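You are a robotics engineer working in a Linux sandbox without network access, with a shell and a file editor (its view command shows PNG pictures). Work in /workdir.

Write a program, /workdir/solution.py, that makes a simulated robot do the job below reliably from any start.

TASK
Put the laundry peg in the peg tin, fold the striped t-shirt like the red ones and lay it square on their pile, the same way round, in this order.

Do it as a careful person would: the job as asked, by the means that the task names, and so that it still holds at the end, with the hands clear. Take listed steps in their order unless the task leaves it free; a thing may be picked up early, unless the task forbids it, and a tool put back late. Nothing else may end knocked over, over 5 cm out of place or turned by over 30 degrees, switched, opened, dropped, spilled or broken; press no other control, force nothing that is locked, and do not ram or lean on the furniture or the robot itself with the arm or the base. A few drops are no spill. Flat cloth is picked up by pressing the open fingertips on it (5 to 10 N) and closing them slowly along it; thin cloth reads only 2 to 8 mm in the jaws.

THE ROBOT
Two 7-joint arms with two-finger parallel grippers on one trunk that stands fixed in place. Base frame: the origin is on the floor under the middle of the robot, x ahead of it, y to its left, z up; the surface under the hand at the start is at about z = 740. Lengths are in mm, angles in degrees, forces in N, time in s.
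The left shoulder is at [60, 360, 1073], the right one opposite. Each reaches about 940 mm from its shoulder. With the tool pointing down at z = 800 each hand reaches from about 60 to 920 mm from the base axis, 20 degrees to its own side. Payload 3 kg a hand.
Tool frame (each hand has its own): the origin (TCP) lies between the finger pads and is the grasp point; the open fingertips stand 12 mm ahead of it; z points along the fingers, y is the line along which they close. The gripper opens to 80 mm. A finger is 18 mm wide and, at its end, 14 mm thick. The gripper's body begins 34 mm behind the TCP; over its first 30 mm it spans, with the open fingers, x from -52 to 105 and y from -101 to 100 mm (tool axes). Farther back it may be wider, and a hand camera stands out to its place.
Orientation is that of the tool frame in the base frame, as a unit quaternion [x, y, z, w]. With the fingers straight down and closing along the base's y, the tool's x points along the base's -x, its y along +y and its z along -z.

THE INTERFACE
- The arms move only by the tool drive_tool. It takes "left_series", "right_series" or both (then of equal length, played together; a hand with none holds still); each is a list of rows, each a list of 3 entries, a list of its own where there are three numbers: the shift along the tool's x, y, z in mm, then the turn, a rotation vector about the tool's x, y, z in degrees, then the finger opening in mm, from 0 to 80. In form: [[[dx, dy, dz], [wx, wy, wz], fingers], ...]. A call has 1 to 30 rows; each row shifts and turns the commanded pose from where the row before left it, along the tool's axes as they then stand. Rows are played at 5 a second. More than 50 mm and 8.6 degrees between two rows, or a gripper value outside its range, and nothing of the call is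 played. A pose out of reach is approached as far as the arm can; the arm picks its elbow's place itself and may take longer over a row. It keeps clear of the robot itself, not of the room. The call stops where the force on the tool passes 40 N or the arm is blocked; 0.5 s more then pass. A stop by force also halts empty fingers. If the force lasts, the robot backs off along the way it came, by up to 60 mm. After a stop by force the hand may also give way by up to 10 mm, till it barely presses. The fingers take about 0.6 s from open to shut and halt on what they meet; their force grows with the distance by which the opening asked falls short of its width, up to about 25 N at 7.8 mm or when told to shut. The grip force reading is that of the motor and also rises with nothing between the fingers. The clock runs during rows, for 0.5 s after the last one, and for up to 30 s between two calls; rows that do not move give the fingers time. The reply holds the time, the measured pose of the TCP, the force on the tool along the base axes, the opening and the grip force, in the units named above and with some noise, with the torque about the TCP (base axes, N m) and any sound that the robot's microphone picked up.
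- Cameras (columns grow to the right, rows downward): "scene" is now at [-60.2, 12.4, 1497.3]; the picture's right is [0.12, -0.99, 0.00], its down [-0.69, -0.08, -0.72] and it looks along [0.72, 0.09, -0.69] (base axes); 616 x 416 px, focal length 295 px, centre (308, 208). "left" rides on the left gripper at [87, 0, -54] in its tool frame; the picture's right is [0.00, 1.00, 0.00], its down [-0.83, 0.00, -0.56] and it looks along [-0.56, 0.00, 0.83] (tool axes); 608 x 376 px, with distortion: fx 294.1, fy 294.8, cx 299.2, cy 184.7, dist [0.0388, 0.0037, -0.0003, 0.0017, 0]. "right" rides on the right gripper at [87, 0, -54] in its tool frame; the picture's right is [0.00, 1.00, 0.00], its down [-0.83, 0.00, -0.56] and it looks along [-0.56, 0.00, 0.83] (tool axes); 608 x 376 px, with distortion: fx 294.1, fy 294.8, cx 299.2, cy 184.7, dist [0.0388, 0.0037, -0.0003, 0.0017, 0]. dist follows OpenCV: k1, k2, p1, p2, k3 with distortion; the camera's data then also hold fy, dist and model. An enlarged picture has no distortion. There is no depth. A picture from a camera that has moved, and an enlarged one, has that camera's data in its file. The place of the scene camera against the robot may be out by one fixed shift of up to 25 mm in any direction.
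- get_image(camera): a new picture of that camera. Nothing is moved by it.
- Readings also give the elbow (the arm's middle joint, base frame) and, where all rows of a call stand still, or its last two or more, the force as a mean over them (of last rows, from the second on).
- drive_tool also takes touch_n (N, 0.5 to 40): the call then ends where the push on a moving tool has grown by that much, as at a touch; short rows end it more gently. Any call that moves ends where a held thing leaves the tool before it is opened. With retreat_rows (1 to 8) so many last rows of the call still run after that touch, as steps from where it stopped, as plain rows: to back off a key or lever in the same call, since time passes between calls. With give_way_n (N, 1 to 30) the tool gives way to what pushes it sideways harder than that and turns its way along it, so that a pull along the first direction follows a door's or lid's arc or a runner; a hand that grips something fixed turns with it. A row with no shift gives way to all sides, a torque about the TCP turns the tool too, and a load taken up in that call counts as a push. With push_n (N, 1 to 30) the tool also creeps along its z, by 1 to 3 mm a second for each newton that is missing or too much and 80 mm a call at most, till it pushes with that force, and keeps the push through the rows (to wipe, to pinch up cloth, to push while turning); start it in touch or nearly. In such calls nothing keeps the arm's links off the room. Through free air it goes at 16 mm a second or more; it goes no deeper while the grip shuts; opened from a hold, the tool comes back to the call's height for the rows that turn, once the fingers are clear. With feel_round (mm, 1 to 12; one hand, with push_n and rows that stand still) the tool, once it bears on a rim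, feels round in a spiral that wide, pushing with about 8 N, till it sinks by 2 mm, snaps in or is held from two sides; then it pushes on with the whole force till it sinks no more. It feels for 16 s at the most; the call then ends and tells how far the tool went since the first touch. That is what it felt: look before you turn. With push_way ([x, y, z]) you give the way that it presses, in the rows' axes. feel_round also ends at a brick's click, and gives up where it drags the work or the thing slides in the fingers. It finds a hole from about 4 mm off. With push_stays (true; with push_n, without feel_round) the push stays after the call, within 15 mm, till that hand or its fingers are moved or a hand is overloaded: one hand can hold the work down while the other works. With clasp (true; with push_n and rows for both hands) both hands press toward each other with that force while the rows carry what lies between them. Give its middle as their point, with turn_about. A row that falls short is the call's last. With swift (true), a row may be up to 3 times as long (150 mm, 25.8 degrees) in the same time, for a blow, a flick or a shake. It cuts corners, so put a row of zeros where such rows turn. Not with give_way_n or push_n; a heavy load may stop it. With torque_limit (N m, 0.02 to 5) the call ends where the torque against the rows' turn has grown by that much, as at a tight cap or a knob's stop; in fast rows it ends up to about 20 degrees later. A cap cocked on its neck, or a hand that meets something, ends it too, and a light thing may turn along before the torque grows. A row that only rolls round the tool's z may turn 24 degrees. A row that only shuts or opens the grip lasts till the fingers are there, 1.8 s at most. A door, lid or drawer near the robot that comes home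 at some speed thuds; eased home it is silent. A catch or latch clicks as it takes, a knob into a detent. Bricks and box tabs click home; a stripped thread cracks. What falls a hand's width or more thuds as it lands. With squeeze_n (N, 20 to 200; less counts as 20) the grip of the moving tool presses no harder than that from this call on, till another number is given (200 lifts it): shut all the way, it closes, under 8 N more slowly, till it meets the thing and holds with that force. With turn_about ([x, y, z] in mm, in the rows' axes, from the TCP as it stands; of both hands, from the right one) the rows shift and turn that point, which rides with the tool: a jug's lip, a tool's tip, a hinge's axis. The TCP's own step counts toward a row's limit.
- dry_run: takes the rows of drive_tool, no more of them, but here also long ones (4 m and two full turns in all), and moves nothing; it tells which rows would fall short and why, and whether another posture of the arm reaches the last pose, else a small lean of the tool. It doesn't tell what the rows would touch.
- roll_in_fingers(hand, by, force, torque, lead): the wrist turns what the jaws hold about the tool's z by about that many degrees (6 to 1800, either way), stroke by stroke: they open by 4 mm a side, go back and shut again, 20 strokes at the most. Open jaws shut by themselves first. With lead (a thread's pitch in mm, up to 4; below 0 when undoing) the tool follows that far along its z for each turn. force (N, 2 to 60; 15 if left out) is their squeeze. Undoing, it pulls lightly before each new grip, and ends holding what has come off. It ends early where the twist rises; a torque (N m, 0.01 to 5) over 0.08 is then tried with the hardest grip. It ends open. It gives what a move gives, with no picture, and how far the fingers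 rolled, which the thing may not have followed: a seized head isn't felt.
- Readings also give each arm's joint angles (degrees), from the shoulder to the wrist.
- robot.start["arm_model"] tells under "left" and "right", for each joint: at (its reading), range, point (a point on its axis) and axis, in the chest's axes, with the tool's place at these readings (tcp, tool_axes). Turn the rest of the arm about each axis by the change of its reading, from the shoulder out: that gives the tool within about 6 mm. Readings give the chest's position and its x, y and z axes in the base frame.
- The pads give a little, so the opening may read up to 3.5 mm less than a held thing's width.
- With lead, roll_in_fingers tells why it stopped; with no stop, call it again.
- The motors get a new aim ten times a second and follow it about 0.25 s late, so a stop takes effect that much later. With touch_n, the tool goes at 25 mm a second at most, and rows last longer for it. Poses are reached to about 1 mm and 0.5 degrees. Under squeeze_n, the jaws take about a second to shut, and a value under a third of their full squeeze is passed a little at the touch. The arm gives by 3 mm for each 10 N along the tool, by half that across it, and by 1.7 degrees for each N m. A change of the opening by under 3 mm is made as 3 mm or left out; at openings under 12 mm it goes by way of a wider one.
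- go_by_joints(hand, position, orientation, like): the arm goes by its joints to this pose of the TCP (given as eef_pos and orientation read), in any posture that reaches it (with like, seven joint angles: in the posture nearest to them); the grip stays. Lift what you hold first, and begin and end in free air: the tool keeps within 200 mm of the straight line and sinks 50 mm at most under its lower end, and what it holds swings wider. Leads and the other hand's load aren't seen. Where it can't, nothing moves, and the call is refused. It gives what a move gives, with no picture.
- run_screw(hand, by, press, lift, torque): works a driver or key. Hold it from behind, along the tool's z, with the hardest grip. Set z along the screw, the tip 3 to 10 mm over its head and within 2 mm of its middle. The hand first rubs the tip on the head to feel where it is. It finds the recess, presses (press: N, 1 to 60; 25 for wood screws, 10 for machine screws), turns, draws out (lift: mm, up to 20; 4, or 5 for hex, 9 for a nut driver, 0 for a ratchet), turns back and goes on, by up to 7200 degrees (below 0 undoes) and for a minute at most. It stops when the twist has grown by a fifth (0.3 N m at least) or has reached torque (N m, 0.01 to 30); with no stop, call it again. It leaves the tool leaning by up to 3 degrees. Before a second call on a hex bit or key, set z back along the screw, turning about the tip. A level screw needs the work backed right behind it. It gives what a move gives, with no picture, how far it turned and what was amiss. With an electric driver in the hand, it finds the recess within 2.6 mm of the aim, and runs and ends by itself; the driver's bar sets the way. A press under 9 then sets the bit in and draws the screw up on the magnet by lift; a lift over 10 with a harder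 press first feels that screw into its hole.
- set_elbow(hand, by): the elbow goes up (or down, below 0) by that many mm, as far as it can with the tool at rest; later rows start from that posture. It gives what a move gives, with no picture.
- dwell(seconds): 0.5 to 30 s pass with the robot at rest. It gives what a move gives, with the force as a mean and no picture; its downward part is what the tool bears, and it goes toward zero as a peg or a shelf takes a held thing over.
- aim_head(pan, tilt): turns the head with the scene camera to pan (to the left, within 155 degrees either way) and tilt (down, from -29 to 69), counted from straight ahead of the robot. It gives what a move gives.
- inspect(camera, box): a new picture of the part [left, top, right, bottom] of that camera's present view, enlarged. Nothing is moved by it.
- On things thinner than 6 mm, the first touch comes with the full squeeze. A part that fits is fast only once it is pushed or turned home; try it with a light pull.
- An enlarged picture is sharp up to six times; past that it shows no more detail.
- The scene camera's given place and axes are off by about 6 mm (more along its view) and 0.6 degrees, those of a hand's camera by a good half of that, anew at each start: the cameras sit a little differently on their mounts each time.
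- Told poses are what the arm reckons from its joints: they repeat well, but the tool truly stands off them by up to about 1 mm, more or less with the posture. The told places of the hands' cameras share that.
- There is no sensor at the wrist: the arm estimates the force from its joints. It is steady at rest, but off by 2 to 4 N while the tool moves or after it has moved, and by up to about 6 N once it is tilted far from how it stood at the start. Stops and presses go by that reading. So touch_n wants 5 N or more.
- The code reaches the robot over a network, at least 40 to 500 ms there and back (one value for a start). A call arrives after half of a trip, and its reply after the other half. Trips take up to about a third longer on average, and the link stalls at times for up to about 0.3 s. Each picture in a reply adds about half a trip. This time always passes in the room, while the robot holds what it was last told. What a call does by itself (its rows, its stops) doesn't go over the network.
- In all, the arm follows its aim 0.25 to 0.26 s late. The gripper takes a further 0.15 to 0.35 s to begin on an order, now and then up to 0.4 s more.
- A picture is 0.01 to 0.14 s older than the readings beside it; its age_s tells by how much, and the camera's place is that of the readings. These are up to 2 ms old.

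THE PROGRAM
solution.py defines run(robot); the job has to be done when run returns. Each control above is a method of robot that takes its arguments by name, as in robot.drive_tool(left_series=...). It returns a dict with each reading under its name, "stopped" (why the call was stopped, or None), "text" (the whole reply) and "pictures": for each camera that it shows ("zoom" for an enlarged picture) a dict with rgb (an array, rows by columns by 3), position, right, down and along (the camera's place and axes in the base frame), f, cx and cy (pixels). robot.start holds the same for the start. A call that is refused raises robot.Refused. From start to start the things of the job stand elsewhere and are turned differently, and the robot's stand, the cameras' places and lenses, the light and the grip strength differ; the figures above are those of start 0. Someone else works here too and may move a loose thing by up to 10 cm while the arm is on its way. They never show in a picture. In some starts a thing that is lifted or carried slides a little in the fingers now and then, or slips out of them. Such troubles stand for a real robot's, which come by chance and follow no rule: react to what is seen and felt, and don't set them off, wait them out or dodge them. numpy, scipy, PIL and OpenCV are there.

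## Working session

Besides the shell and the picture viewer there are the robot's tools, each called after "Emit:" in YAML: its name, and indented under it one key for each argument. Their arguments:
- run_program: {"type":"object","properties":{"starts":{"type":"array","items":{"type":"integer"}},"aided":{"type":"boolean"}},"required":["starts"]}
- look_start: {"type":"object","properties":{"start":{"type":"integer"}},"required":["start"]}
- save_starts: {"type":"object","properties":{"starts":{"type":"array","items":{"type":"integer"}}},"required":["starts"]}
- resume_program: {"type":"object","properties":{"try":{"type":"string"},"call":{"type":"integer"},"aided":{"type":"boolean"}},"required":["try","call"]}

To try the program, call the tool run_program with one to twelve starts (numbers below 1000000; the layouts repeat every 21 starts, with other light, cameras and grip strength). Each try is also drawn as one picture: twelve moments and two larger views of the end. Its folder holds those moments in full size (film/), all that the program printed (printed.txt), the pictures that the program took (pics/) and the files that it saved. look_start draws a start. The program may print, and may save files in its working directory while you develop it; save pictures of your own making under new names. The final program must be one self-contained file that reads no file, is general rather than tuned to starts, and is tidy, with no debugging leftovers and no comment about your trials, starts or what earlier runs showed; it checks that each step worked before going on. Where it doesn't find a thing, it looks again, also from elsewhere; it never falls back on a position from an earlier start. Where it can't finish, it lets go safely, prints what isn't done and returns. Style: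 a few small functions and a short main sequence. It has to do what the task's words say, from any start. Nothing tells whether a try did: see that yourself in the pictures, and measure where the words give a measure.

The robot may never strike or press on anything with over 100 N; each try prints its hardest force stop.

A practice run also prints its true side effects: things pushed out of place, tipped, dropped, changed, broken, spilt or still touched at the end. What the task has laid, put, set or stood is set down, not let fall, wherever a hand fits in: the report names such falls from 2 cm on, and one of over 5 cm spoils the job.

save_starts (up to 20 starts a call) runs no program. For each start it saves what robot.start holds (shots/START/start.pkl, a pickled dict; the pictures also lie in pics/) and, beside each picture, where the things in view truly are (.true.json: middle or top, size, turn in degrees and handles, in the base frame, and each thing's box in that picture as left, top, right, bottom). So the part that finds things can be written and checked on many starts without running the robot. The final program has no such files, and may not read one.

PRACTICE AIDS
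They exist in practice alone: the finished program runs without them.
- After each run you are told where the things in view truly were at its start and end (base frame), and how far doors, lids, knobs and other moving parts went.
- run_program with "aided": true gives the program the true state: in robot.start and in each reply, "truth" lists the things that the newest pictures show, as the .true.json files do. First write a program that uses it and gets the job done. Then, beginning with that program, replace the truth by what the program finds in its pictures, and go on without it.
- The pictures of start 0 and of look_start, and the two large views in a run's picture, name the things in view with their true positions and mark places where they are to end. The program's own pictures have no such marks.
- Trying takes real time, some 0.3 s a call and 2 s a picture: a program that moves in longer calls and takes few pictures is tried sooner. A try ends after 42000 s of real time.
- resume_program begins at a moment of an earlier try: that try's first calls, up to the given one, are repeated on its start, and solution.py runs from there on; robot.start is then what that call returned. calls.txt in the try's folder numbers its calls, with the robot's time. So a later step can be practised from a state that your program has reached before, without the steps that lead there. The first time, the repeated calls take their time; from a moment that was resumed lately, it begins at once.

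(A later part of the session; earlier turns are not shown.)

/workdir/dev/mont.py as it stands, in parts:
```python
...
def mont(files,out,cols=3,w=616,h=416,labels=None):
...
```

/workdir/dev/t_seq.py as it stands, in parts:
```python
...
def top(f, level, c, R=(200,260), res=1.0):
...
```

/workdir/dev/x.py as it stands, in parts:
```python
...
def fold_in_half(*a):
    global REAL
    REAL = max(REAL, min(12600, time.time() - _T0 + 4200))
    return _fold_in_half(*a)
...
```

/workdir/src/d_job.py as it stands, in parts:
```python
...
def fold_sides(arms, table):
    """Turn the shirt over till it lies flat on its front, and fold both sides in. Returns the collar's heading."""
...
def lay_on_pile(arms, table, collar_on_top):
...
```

```bash
cd /workdir; cat dev/t_end.py dev/t_seq.py; python3 dev/t_end.py 'runs/028_start*' 0
```

```text
import sys,glob,pickle,numpy as np,cv2
sys.path.insert(0,'/workdir/dev'); from mont import mont
G={}; exec(''.join(open(f'/workdir/src/{n}.py').read() for n in ('a_head','b_see','c_move','d_job')),G); globals().update(G)
def end(f, level=800, R=160, res=0.8):
    pic,a,k,truth=pickle.load(open(f,'rb'))
    reds=sorted([t for t in truth or [] if t['name'].startswith('folded')],key=lambda t:-t['centre'][2])
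    if reds: c,ang=np.array(reds[0]['centre'][:2]),wrap(reds[0]['yaw']+90,180)
    else: c,ang=(np.array(a[0])+a[1])/2,0
    L=Lie(c,ang); v,u=np.meshgrid(np.arange(R,-R,-res),np.arange(-R,R,res),indexing='ij')
    P=L.place(np.stack([u,v],-1)); col,row=project(pic,np.dstack([P,np.full(u.shape,level)]))
    im=cv2.remap(pic['rgb'],col.astype(np.float32),row.astype(np.float32),cv2.INTER_CUBIC)[...,::-1].copy()
    px=lambda u,v:(int((u+R)/res),int((R-v)/res))
    for g,colr in((0,(0,255,255)),(25,(0,0,255))):
        for su in(-1,1):
            for sv in(-1,1): cv2.drawMarker(im,px(su*(94.5+g),sv*(114.5+g)),colr,cv2.MARKER_CROSS,14,1)
    for t in truth or []:
        if t['name'].startswith('striped'):
            cv2.circle(im,px(*L.own(t['neck'][:2])),3,(0,255,0),-1)
    return im
if __name__=='__main__':
    k=int(sys.argv[2]); fs=[sorted(glob.glob(d+'/*packet_on_pile.pkl'))[k] for d in sorted(glob.glob(sys.argv[1])) if glob.glob(d+'/*packet_on_pile.pkl')]
    mont([end(f) for f in fs],'/workdir/pics/end.png',4,400,400,[f.split('/')[1][4:]+' '+f.split('/')[2][:3] for f in fs])
import sys,glob,pickle,numpy as np,cv2
sys.path.insert(0,'/workdir/dev'); from mont import mont
G={}; exec(''.join(open(f'/workdir/src/{n}.py').read() for n in ('a_head','b_see','c_move','d_job')),G); globals().update(G)
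def top(f, level, c, R=(200,260), res=1.0):
    pic,a,k,truth=pickle.load(open(f,'rb'))
    x,y=np.meshgrid(np.arange(c[0]+R[0],c[0]-R[0],-res),np.arange(c[1]+R[1],c[1]-R[1],-res),indexing='ij')
    col,row=project(pic,np.dstack([x,y,np.full(x.shape,level)]))
    im=cv2.remap(pic['rgb'],col.astype(np.float32),row.astype(np.float32),cv2.INTER_CUBIC)[...,::-1].copy()
    px=lambda p:(int((c[1]+R[1]-p[1])/res),int((c[0]+R[0]-p[0])/res))
    for gx in range(500,901,100):
        for gy in range(-400,401,100): cv2.drawMarker(im,px((gx,gy)),(0,0,0),cv2.MARKER_CROSS,7,1)
    for t in truth or []:
        if t['name'].startswith('striped'):
            cv2.circle(im,px(t['neck']),3,(0,255,0),-1)
            for q in t['own_corners']: cv2.circle(im,px(q),3,(255,0,255),-1)
    return im
if __name__=='__main__':
    ims,labs=[],[]
    for n in sys.argv[2:]:
        d=f'/workdir/runs/{sys.argv[1]}_start{n}/'
        half=sorted(glob.glob(d+'*fold_in_half.pkl'))[-1]; side=[f for f in sorted(glob.glob(d+'*fold_sides.pkl')) if f<half][-1]; lay=[f for f in sorted(glob.glob(d+'*lay_on_pile.pkl')) if f>half][:1]
        for f,l in [(side,745),(half,752)]+[(x,762) for x in lay]: ims.append(top(f,l,(690,-60))); labs.append(n+' '+f.split('/')[-1][:-4])
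        if not lay: ims.append(np.zeros_like(ims[-1])); labs.append('')
    mont(ims,'/workdir/pics/seq.png',3,520,400,labs)
```

View /workdir/pics/end.png

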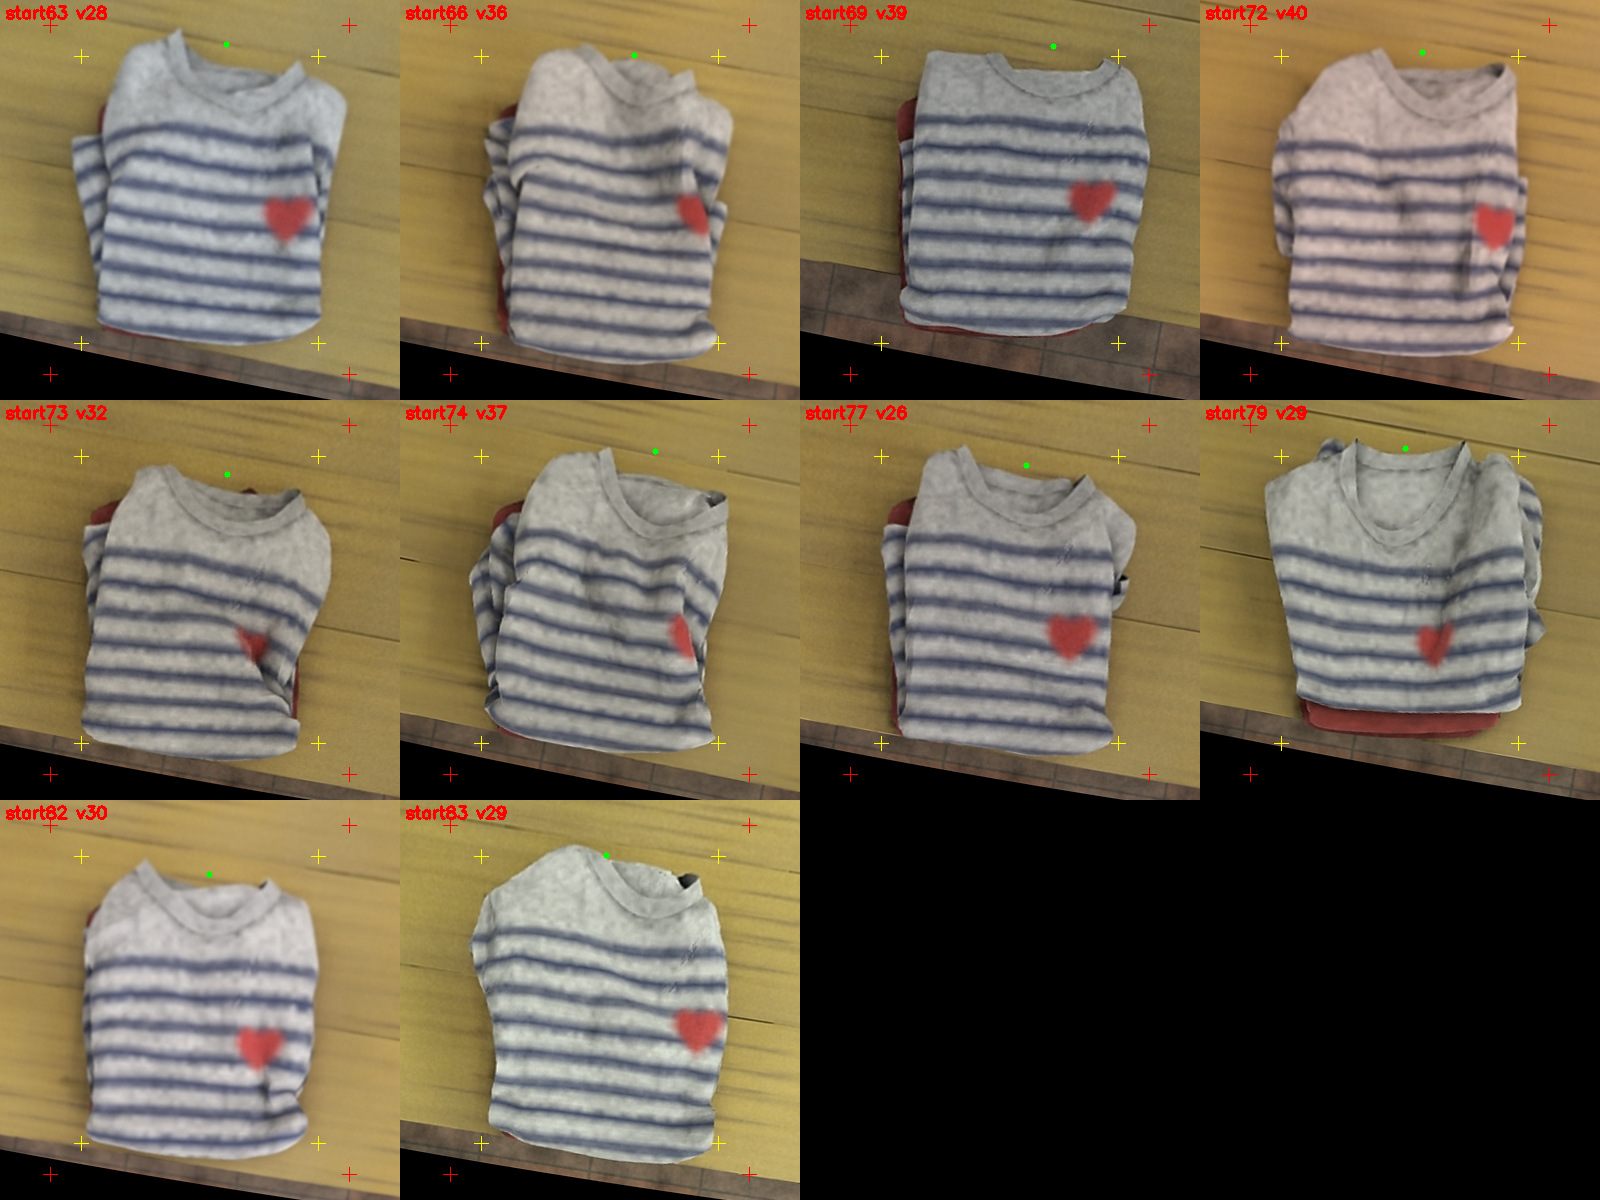

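```bash
cd /workdir; cat > dev/t_pk.py <<'E'
import sys,glob,pickle,numpy as np,cv2
sys.path.insert(0,'/workdir/dev'); from mont import mont
from t_seq import top
ims,labs=[],[]
for d in sorted(glob.glob(sys.argv[1])):
    fs=sorted(glob.glob(d+'/*lay_on_pile.pkl'))
    if not fs: continue
    f=fs[-1]; pic,a,k,truth=pickle.load(open(f,'rb')); c=(np.array(a[0])+a[1])/2
    ims.append(top(f,760,c,(150,150),0.75)); labs.append(d.split('/')[-1]+' '+f.split('/')[-1][:3])
mont(ims,'/workdir/pics/pk.png',4,400,400,labs)
E
python3 dev/t_pk.py 'runs/028_start*'
```

```text
(no output)
```

View /workdir/pics/pk.png

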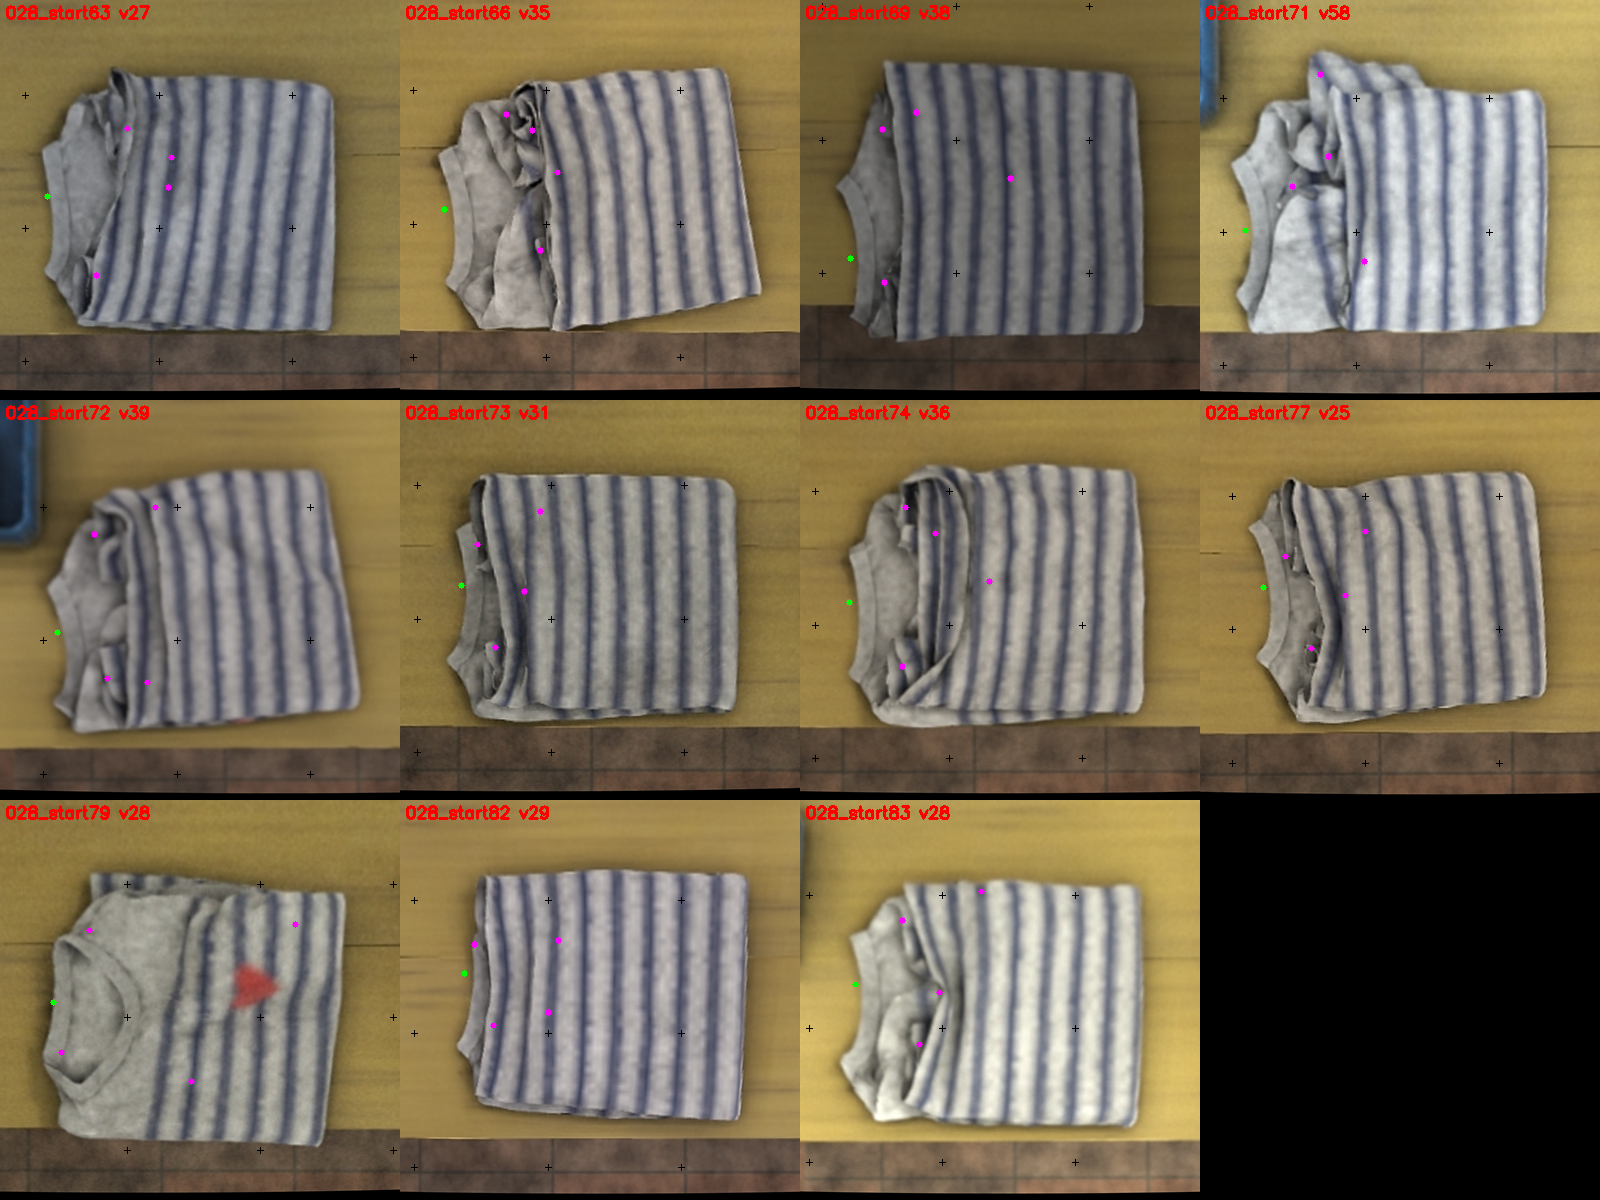

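```bash
cd /workdir; cat > dev/t_strip.py <<'E'
import sys,glob,pickle,numpy as np,cv2
sys.path.insert(0,'/workdir/dev'); from mont import mont
from t_seq import top
ims,labs=[],[]
for d in sorted(glob.glob(sys.argv[1])):
    fs=sorted(glob.glob(d+'/*fold_in_half.pkl'))
    if not fs: continue
    f=fs[-1]; side=[g for g in sorted(glob.glob(d+'/*fold_sides.pkl')) if g<f][-1]
    pic,a,k,truth=pickle.load(open(f,'rb')); c=(np.array(a[0])+a[1])/2
    ims.append(np.vstack([top(side,745,(c[0]+25,c[1]),(190,250),1.0),top(f,752,(c[0]-40,c[1]),(125,250),1.0)])); labs.append(d.split('/')[-1]+' '+f.split('/')[-1][:3])
k=int(sys.argv[2]) if len(sys.argv)>2 else 0
mont(ims[k:k+8],'/workdir/pics/strip.png',4,500,630,labs[k:k+8])
E
python3 dev/t_strip.py 'runs/028_start*'
```

```text
(no output)
```

View /workdir/pics/strip.png

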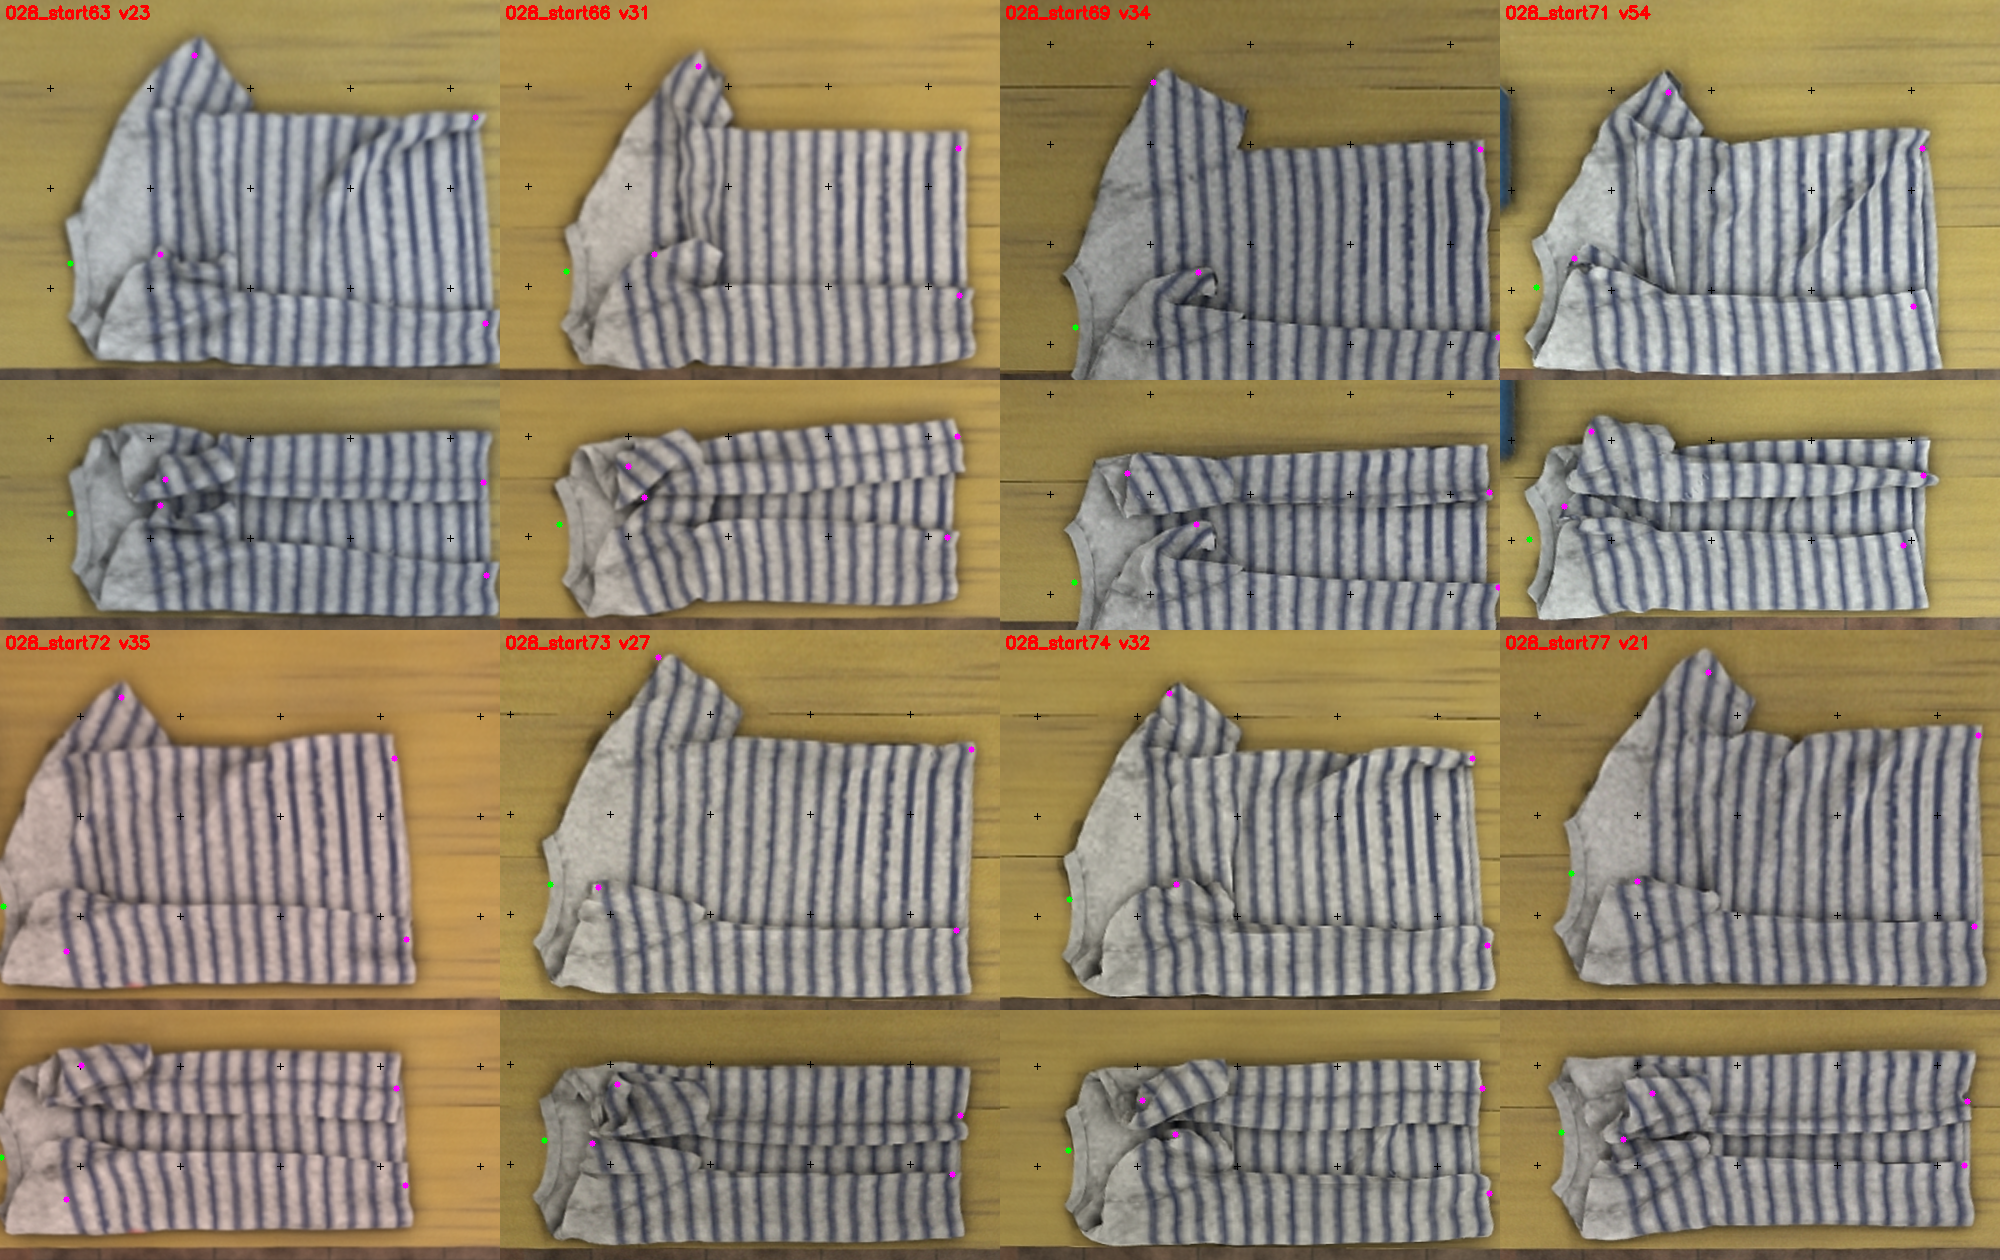

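```bash
cd /workdir; cat dev/x2.py; cat dev/names.py; cat dev/fake.py | head -120; cp -r src src_028
```

```text
import os, time, re
_N = int(os.getcwd().split('start')[-1].split('_')[0]) if 'start' in os.getcwd() else 0
REAL = 1500
class Dry(Arms):
    def __init__(self, arms):
        self.robot, self.readings, self.opening = arms.robot, dict(arms.readings), dict(arms.opening)
        self.rows = {h: [] for h in SIDE}
    def call(self, control, **kw):
        for h in SIDE:
            a = self.now(h); p, t = a.place, a.turn
            for r in kw[h + '_series']:
                p = p + t.apply(r[0]); t = t * Rotation.from_rotvec(r[1], degrees=True)
                self.rows[h].append(r)
            self.readings[h + '_eef_pos'] = p; self.readings[h + '_orientation'] = t.as_quat()
        return {'stopped': None}
    def carry(self, paths, step=47, **o): return _move(self, paths, step=min(step * STEP, 95), **o)
    def move(self, paths, step=47, **o): return _move(self, paths, step=min(step * STEP, 95), **o)
    def pinch(self, aims, *a): self.move({h: [raised(aim, 60), raised(aim, 8)] for h, aim in aims.items()}, step=95)
    def ask(self):
        keep = [i for i in range(len(self.rows['left'])) if max(np.abs(self.rows[h][i][:2]).max() for h in SIDE) > 0.01]
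        r = self.robot.dry_run(**{h + '_series': [self.rows[h][i] for i in keep][:30] for h in SIDE})
        return len(keep), re.sub(r'; (no clear|another) posture[^)]*|hand would fall short|\(1 is at the shoulder\)', '', r['text'][:900].replace('\n', ' | '))
STEP = 2
def dev_run(robot):
    global park, pinch_right_end
    arms = Arms(robot)
    real_park, real_pinch = park, pinch_right_end
    k = _N % 12
    x, y = (624, 652)[k % 2], (-140, -110, -80, -60, -45, -30)[k // 2]
    class T: height_under = lambda *a: 10
    for top in (True, False):
      for angle in (10, 0):
        crease = y + (17 if top else -1); centre = np.array([x, crease + 114.])
        T.pile = Box(np.array([min(x + 12, 650), min(-240, crease - 175)]), 229, 189, angle)
        points = centre + np.random.uniform(-1, 1, (5000, 2)) * [94, 114]
        d = Dry(arms)
        def first(a): real_park(arms)
        def travel(paths):
            if not d.rows['left']:
                arms.travel(paths); d.readings = dict(arms.readings); d.readings.update({h + '_width': 5 for h in SIDE})
        d.travel = travel
        park = lambda a: None if d.rows['left'] else real_park(arms)
        carry_to_pile(d, T(), points, top)
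        log('VARIANT', x, y, 'collar on top', top, 'pile', T.pile.centre, angle, *d.ask())

TRACE_STEPS = '''put_peg_in_tin pick_peg set_peg_down peg_in_tin bring_peg_to_tin move_shirt pinch_corner take_far_corner hang_taut regrip lay_across fold_side pinch_far_side fold_sides fold_in_half find_pile lay_on_pile let_go pinch_right_end draw_pile make_room slide square_up packet_on_pile push_pile push_pile_home carry_to_pile lies_square covers_pile'''
TRACE_VALUES = '''find_peg free_spot find_box find_edge flatness outline_of next_grip sleeve_hand near_crease overhang lies_true collar_heading'''
"""Kinematic stand-in with painted pictures: catches plain bugs, checks reach and clearance."""
import pickle,sys,json,os,numpy as np,cv2,inspect
from scipy.spatial.transform import Rotation as Rot
N=int(sys.argv[1])
os.makedirs(f'/tmp/f_start{N}',exist_ok=True); os.chdir(f'/tmp/f_start{N}')
G={'__name__':'s'}; exec(compile(open('/workdir/solution.py').read(),'/workdir/solution.py','exec'),G)
Lie,OUT,way=G['Lie'],G['OUTLINE'],G['way']
def inside(P,poly):
    poly=np.array(poly,float); m=np.zeros(P.shape[:-1],bool)
    for a,b in zip(poly,np.roll(poly,1,0)):
        m^=((a[1]>P[...,1])!=(b[1]>P[...,1]))&(P[...,0]<(b[0]-a[0])*(P[...,1]-a[1])/(b[1]-a[1]+1e-9)+a[0])
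    return m
def rect(l,w): return [(-w/2,-l/2),(w/2,-l/2),(w/2,l/2),(-w/2,l/2)]
class Fake:
    class Refused(Exception): pass
    def __init__(s,n):
        s.start=pickle.load(open(f'/workdir/shots/{n}/start.pkl','rb'))
        T=json.load(open(f'/workdir/shots/{n}/pics/000_scene.true.json'))['things']
        s.st=dict(s.start); s.cams=dict(s.start['pictures']); s.count={}
        g=lambda k,d: np.array(([t['centre'][:2] for t in T if t['name'].startswith(k)] or [d])[0],float)
        s.heap=g('striped',0); s.tin=g('peg tin',(740,150)); s.pile=g('folded',(780,s.tin[1]-730)); s.peg=g('laundry',0); s.edge=s.tin[0]-226
        s.pa=[15,-28,33][n%3]; s.covered=False; s.pegheld=None; s.worst={}; s.front=n not in (0,6,13,19)
    def where(s): return [f.function for f in inspect.stack(0)]
    def drive_tool(s,**kw):
        W=[w for w in s.where() if w in G['TRACE_STEPS'].split()]; w=W[0] if W else '-'
        for h in('left','right'):
            rows=kw.get(h+'_series')
            if not rows: continue
            assert len(rows)<=30; n=len(rows)
            p=np.array(s.st[h+'_eef_pos']);R=Rot.from_quat(s.st[h+'_orientation'])
            if 'touch_n' in kw and w=='hang_taut':
                want=510 if s.count.get('hang_taut',0)==0 else 350; yc=s.yc0; p[1]=yc+G['SIDE'][h]*want/2; rows=[]; g=0
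            elif w=='hang_taut': s.yc0=(s.st['left_eef_pos'][1]+s.st['right_eef_pos'][1])/2 if h=='left' else s.yc0
            for d,r,g in rows:
                k=3 if kw.get('swift') else 1
                assert np.linalg.norm(d)<=50*k and np.linalg.norm(r)<=8.6*k and 0<=g<=80,(d,r,g)
                p=p+R.apply(d);R=R*Rot.from_rotvec(r,degrees=True)
                Q=p+R.apply([[x,y,-34] for x,y in((-30,100),(30,100),(-30,-100),(30,-100),(-52,0),(105,45),(105,-45))]); low=Q[Q[:,0]>s.edge-5,2].min(initial=9999)
                a=s.worst.setdefault(w,[0,9999]); a[0]=max(a[0],G['stretch'](h,G['Aim'](p,R))); a[1]=min(a[1],low)
            if 'push_n' in kw: p[2]=757 if w!='slide' else 788; s.st[h+'_contact_force']=[0,0,kw['push_n']]
            if w=='slide' and 'push_n' in kw: s.pile=p[:2].copy(); s.pa=G['heading'](-R.apply([1,0,0]))
            if w=='carry_to_pile': s.covered=True
            if 'pick_peg' in W and g==0: s.pegheld=h
            if s.pegheld==h: s.peg=p[:2].copy()
            if s.pegheld==h and g>0: s.pegheld=None
            s.st[h+'_eef_pos']=p.round(1).tolist();s.st[h+'_orientation']=R.as_quat().tolist();s.st[h+'_width']=max(g,3);s.st[h+'_grasp_force']=25*(g==0)
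        if w=='hang_taut' and 'touch_n' not in kw: s.yc0=(s.st['left_eef_pos'][1]+s.st['right_eef_pos'][1])/2
        s.st['time_s']=round(s.st['time_s']+n*0.2+0.7,1); s.st['pictures']={}
        return dict(s.st)
    def paint(s,c):
        H,Wd=c['rgb'].shape[:2]; u,v=np.meshgrid((np.arange(Wd)-c['cx'])/c['f'],(np.arange(H)-c['cy'])/c['f'])
        d=u[...,None]*c['right']+v[...,None]*c['down']+np.array(c['along']); o=np.array(c['position'])
        at=lambda z:(o+d*((z-o[2])/np.minimum(d[...,2:],-1e-3)))[...,:2]
        im=np.zeros((H,Wd,3),np.uint8); im[:]=(110,75,60); P=at(740)
        im[(P[...,0]>s.edge)&(P[...,0]<1300)&(P[...,1]<s.tin[1]+290)&(P[...,1]>s.tin[1]-1100)]=(170,148,70)
        im[inside(Lie(s.tin,0).own(at(773)),rect(125,85))]=(30,70,110)
        O=Lie(s.pile,s.pa).own(at(776)); im[inside(O,rect(229,189))]=(150,70,66); im[(np.abs(np.hypot(O[...,0],O[...,1]-110)-55)<5)&(O[...,1]<108)]=(110,50,46)
        if not s.pegheld: im[inside(Lie(s.peg,20).own(at(752)),rect(80,14))]=(200,172,118)
        W=s.where(); w=[x for x in W if x in G['TRACE_STEPS'].split()]; w=w[0] if w else '-'; k=s.count[w]=s.count.get(w,0)+1
        def cloth(Q,poly,heart=False,yoke=325):
            m=inside(Q,poly); im[m]=(170,170,165); im[m&(Q[...,1]%24<9)&(Q[...,1]<yoke)]=(80,84,100)
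            if heart: im[np.hypot(Q[...,0]-50,Q[...,1]-280)<13]=(190,80,75)
        L,R=(np.array(s.st[h+'_eef_pos']) for h in('left','right')); yc=s.tin[1]-330; c_=1 if yc>0 else -1; P=at(745)
        flat=lambda x:Lie((s.edge+x,yc-220*c_),90*c_+3)
        sl='left' if c_>0 else 'right'
        def origami(S,span,ends,heart):
            h=G['Hang'].__new__(G['Hang']); h.span=span
            for side in (1,-1):
                Q=h.own(np.array(ends,float),S.reshape(-1,2),side).reshape(S.shape); Q[S[...,1]<0]=9999; cloth(Q,OUT,heart)
        diag=[(-140,390),(140,20)][::c_]; sideh=[(170,350),(137,18)][::c_]
        if w=='take_far_corner':
            A=L if s.st['left_width']<10 else R; sg=np.sign(A[1]-yc); l=420
            cloth(Lie(A[:2],-90*sg).own(P),[(0,0),(70,l-70),(0,l),(-70,l-70)],yoke=999)
        elif w=='hang_taut':
            X=o+d*((L[0]-o[0])/d[...,:1]); s.Ly=L[1]
            origami(np.stack([L[1]-X[...,1],L[2]-X[...,2]],-1),L[1]-R[1],diag if k==1 else sideh,k>2)
        elif w=='regrip': A=L if s.st['left_width']<10 else R; origami(np.stack([s.Ly-12-P[...,1],A[0]+40-P[...,0]],-1),485,diag,False)
        elif w in('packet_on_pile','find_pile','covers_pile'):
            if s.covered: cloth(Lie(s.pile-320*way(s.pa),s.pa).own(at(796)),[(-92,205),(92,205),(92,435),(-92,435)],True)
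        elif w in('fold_sides','lay_on_pile','fold_in_half') and 'look_at_pile' not in W:
            g=G['LAID']; Q=Lie(g.origin+[4,3],g.angle+2).own(P); Q[Q[...,0]*g.far<-96]=9999
            if w!='fold_sides': Q[np.abs(Q[...,0])>96]=9999
            if w=='lay_on_pile': Q[(Q[...,1]<205) if c_>0 else (Q[...,1]>225)]=9999
            cloth(Q,OUT,yoke=999)
        elif w=='lay_on_pile': cloth(Lie(s.pile-320*way(15),15).own(at(796)),[(-92,205),(92,205),(92,435),(-92,435)],True)
        else: Q=Lie(s.heap,40).own(at(760)); cloth(Q,[110*way(a) for a in range(0,360,40)])
        return dict(c,rgb=cv2.GaussianBlur(im,(0,0),0.7))
    def get_image(s,camera):
        c=dict(s.cams[camera])
        if camera!='scene':
            R=Rot.from_quat(s.st[camera+'_orientation']); c['dist']=[0]*5
            c.update(position=s.st[camera+'_eef_pos']+R.apply([87,0,-54]),right=R.apply([0,1,0]),down=R.apply([-.829,0,-.559]),along=R.apply([-.559,0,.829]))
        s.st['time_s']+=0.3
        return dict(pictures={camera:s.paint(c) if camera!='scene' else c})
    def inspect(s,camera,box):
        c=dict(s.cams[camera]); assert box[2]>box[0] and box[3]>box[1]
        return dict(pictures={'zoom':s.paint(c)})
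    def __getattr__(s,k): return lambda **kw: dict(s.st)
_fs=G['fold_side']
def fs(arms,lie,*a): G['LAID']=lie; return _fs(arms,lie,*a)
G['fold_side']=fs
_pp=G['push_pile']
def pp(*a):
    r=_pp(*a); F.pile,F.pa=r.centre,r.angle; return r
G['push_pile']=pp
F=Fake(N); G['run'](F)
print({k:(round(a),round(b)) for k,(a,b) in F.worst.items() if a>712 or b<760})
```

```bash
cd /workdir; ls shots; python3 - <<'E'
import json,pickle,glob
for n in range(21):
    try:
        T=json.load(open(f'shots/{n}/pics/000_scene.true.json'))['things']; s=pickle.load(open(f'shots/{n}/start.pkl','rb'))
    except Exception as e: print(n,e); continue
    print(n,s.get('head pan, tilt'),[(t['name'][:9],[round(x) for x in t['centre'][:2]],round(t.get('yaw',0))) for t in T])
E
```

```text
0
1
10
11
12
13
14
15
16
17
18
19
2
20
21
22
23
3
4
5
6
7
8
9Traceback (most recent call last):
  File "<stdin>", line 6, in <module>
KeyError: 'centre'
```

View /workdir/shots/18/pics/000_scene.png

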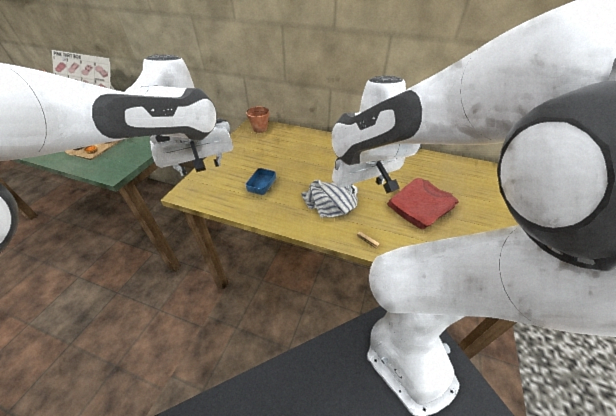

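```bash
cd /workdir; python3 - <<'E'
import json,pickle,glob,numpy as np
for n in range(21):
    T=json.load(open(f'shots/{n}/pics/000_scene.true.json'))['things']; s=pickle.load(open(f'shots/{n}/start.pkl','rb'))
    print(n,s.get('head pan, tilt'),[(t['name'][:9],[round(x) for x in t['centre'][:2]],round(t.get('yaw',0))) for t in T if 'centre' in t], np.round(s['left_eef_pos']), np.round(s['right_eef_pos']))
print(json.load(open(f'shots/18/pics/000_scene.true.json')))
E
```

```text
0 [6.8, 43.9] [('laundry p', [622, -131], -34), ('striped t', [801, 102], 0), ('folded re', [763, -341], -64), ('folded re', [760, -341], -67), ('peg tin', [740, 400], 0)] [ 524.  357. 1073.] [ 666. -148. 1062.]
1 [3.7, 44.9] [('laundry p', [690, -282], -3), ('striped t', [721, -50], 0), ('peg tin', [740, 250], 0), ('folded re', [835, -435], -78), ('folded re', [834, -426], -80)] [ 497.  209. 1068.] [ 573. -352. 1087.]
2 [13.3, 35.4] [('laundry p', [671, -228], -78), ('striped t', [708, -57], 0), ('peg tin', [740, 250], 0), ('folded re', [773, -421], -74), ('folded re', [771, -413], -77)] [ 622.  187. 1082.] [ 636. -264. 1102.]
3 [10.2, 44.7] [('laundry p', [604, -82], 130), ('striped t', [737, 79], 0), ('peg tin', [740, 350], 0)] [ 524.  302. 1015.] [ 549. -223. 1045.]
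4 [5.6, 44.3] [('laundry p', [663, -196], -82), ('striped t', [689, 44], 0), ('folded re', [688, -373], -90), ('folded re', [686, -371], -92), ('peg tin', [740, 350], 0)] [ 514.  209. 1072.] [ 574. -169. 1046.]
5 [0.4, 42.7] [('laundry p', [833, -294], 168), ('striped t', [782, -70], 0), ('peg tin', [790, 200], 0), ('folded re', [788, -536], -81), ('folded re', [788, -527], -83)] [ 533.  214. 1028.] [ 565. -333. 1004.]
6 [4.6, 43.8] [('laundry p', [717, -52], 0), ('striped t', [731, 33], 0), ('peg tin', [790, 400], 0), ('folded re', [754, -358], -104), ('folded re', [752, -356], -107)] [ 604.  309. 1021.] [ 595. -175. 1062.]
7 [0.8, 43.6] [('laundry p', [664, -202], -179), ('striped t', [735, 8], 0), ('peg tin', [740, 350], 0), ('folded re', [741, -358], -84), ('folded re', [741, -352], -87)] [ 570.  282. 1060.] [ 601. -192. 1100.]
8 [-1.2, 43.3] [('laundry p', [830, -319], -166), ('striped t', [753, -155], 0), ('peg tin', [740, 150], 0)] [ 555.  134. 1078.] [ 496. -314. 1080.]
9 [0.7, 43.7] [('laundry p', [794, -301], -29), ('striped t', [702, -75], 0), ('peg tin', [740, 250], 0)] [ 482.  215. 1041.] [ 475. -225. 1077.]
10 [4.2, 44.2] [('laundry p', [578, -136], 104), ('striped t', [762, -1], 0), ('peg tin', [740, 300], 0)] [ 465.  233. 1020.] [ 488. -196. 1006.]
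11 [8.8, 45.1] [('laundry p', [726, -218], 22), ('striped t', [686, 9], 0), ('peg tin', [740, 350], 0)] [ 629.  302. 1053.] [ 500. -156. 1084.]
12 [-7.9, 44.4] [('laundry p', [746, -308], -165), ('striped t', [686, -159], 0)] [ 405.   67. 1095.] [ 501. -319. 1091.]
13 [5.9, 42.6] [('laundry p', [761, -152], -54), ('striped t', [767, 52], 0), ('peg tin', [740, 350], 0), ('folded re', [813, -328], -74), ('folded re', [812, -320], -77)] [ 501.  265. 1035.] [ 527. -151. 1051.]
14 [8.5, 45.1] [('laundry p', [621, -143], 26), ('striped t', [722, 32], 0), ('peg tin', [740, 350], 0)] [ 581.  344. 1023.] [ 493. -148. 1051.]
15 [4.4, 44.0] [('laundry p', [836, -242], 15), ('striped t', [737, -70], 0), ('folded re', [798, -439], -78), ('folded re', [797, -430], -81), ('peg tin', [740, 300], 0)] [ 490.  257. 1085.] [ 617. -269. 1051.]
16 [22.2, 37.4] [('laundry p', [616, -137], 106), ('striped t', [692, 27], 0), ('peg tin', [740, 350], 0), ('folded re', [777, -353], -76), ('folded re', [775, -344], -79)] [ 565.  339. 1006.] [ 592. -161. 1048.]
17 [-1.0, 42.7] [('laundry p', [765, -309], 48), ('striped t', [777, -111], 0), ('peg tin', [740, 250], 0), ('folded re', [784, -502], -118), ('folded re', [782, -493], -121)] [ 667.  157. 1061.] [ 636. -267. 1058.]
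18 [-25.0, 45.3] [('laundry p', [371, -471], -157), ('striped t', [599, -465], 0), ('peg tin', [806, -240], -45), ('folded re', [430, -761], -164), ('folded re', [435, -753], -167)] [ 629.  -33. 1018.] [ 388. -431.  993.]
19 [14.9, 43.8] [('laundry p', [657, -74], 5), ('striped t', [781, 111], 0), ('folded re', [712, -268], -89), ('folded re', [711, -266], -92), ('peg tin', [740, 400], 0)] [ 570.  290. 1055.] [ 650. -109. 1050.]
20 [4.0, 44.9] [('laundry p', [577, -176], 148), ('striped t', [798, -118], 0), ('peg tin', [740, 250], 0), ('folded re', [725, -481], -110), ('folded re', [724, -475], -112)] [ 588.  231. 1042.] [ 525. -274. 1047.]
{'time_s': 0.0, 'things': [{'name': 'laundry peg', 'centre': [371.0, -471.0, 748.0], 'size': [80.0, 13.0, 17.0], 'yaw': -157.0, 'tilt': 0, 'foot_top_z': [740.0, 757.0], 'box': [357, 232, 379, 249]}, {'name': 'tin', 'top': [806.0, -240.0, 744.0], 'size': [119.0, 79.0], 'yaw': -45.0}, {'name': 'striped t-shirt', 'centre': [599.0, -465.0, 762.0], 'corners': [[517.0, -513.0, 757.0], [677.0, -545.0, 750.0], [676.0, -362.0, 745.0], [532.0, -375.0, 755.0]], 'top_z': 805.0, 'own_corners': [[555.0, -432.0, 743.0], [606.0, -466.0, 742.0], [560.0, -523.0, 741.0], [680.0, -373.0, 742.0]], 'lies_open': 0.22, 'neck': [652.0, -489.0, 742.0], 'box': [301, 180, 358, 218]}, {'name': 'peg tin', 'centre': [806.0, -240.0, 757.0], 'size': [125.0, 85.0, 35.0], 'yaw': -45.0, 'tilt': 0, 'foot_top_z': [740.0, 775.0], 'box': [245, 168, 276, 195]}, {'name': 'folded red t-shirt', 'centre': [430.0, -761.0, 771.0], 'size': [189.0, 229.0, 21.0], 'yaw': -164.0, 'tilt': 0, 'foot_top_z': [761.0, 782.0], 'box': [390, 178, 459, 226]}, {'name': 'folded red t-shirt', 'centre': [435.0, -753.0, 750.0], 'size': [189.0, 229.0, 21.0], 'yaw': -167.0, 'tilt': 0, 'foot_top_z': [738.0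, 762.0], 'box': [387, 198, 455, 230]}]}
```

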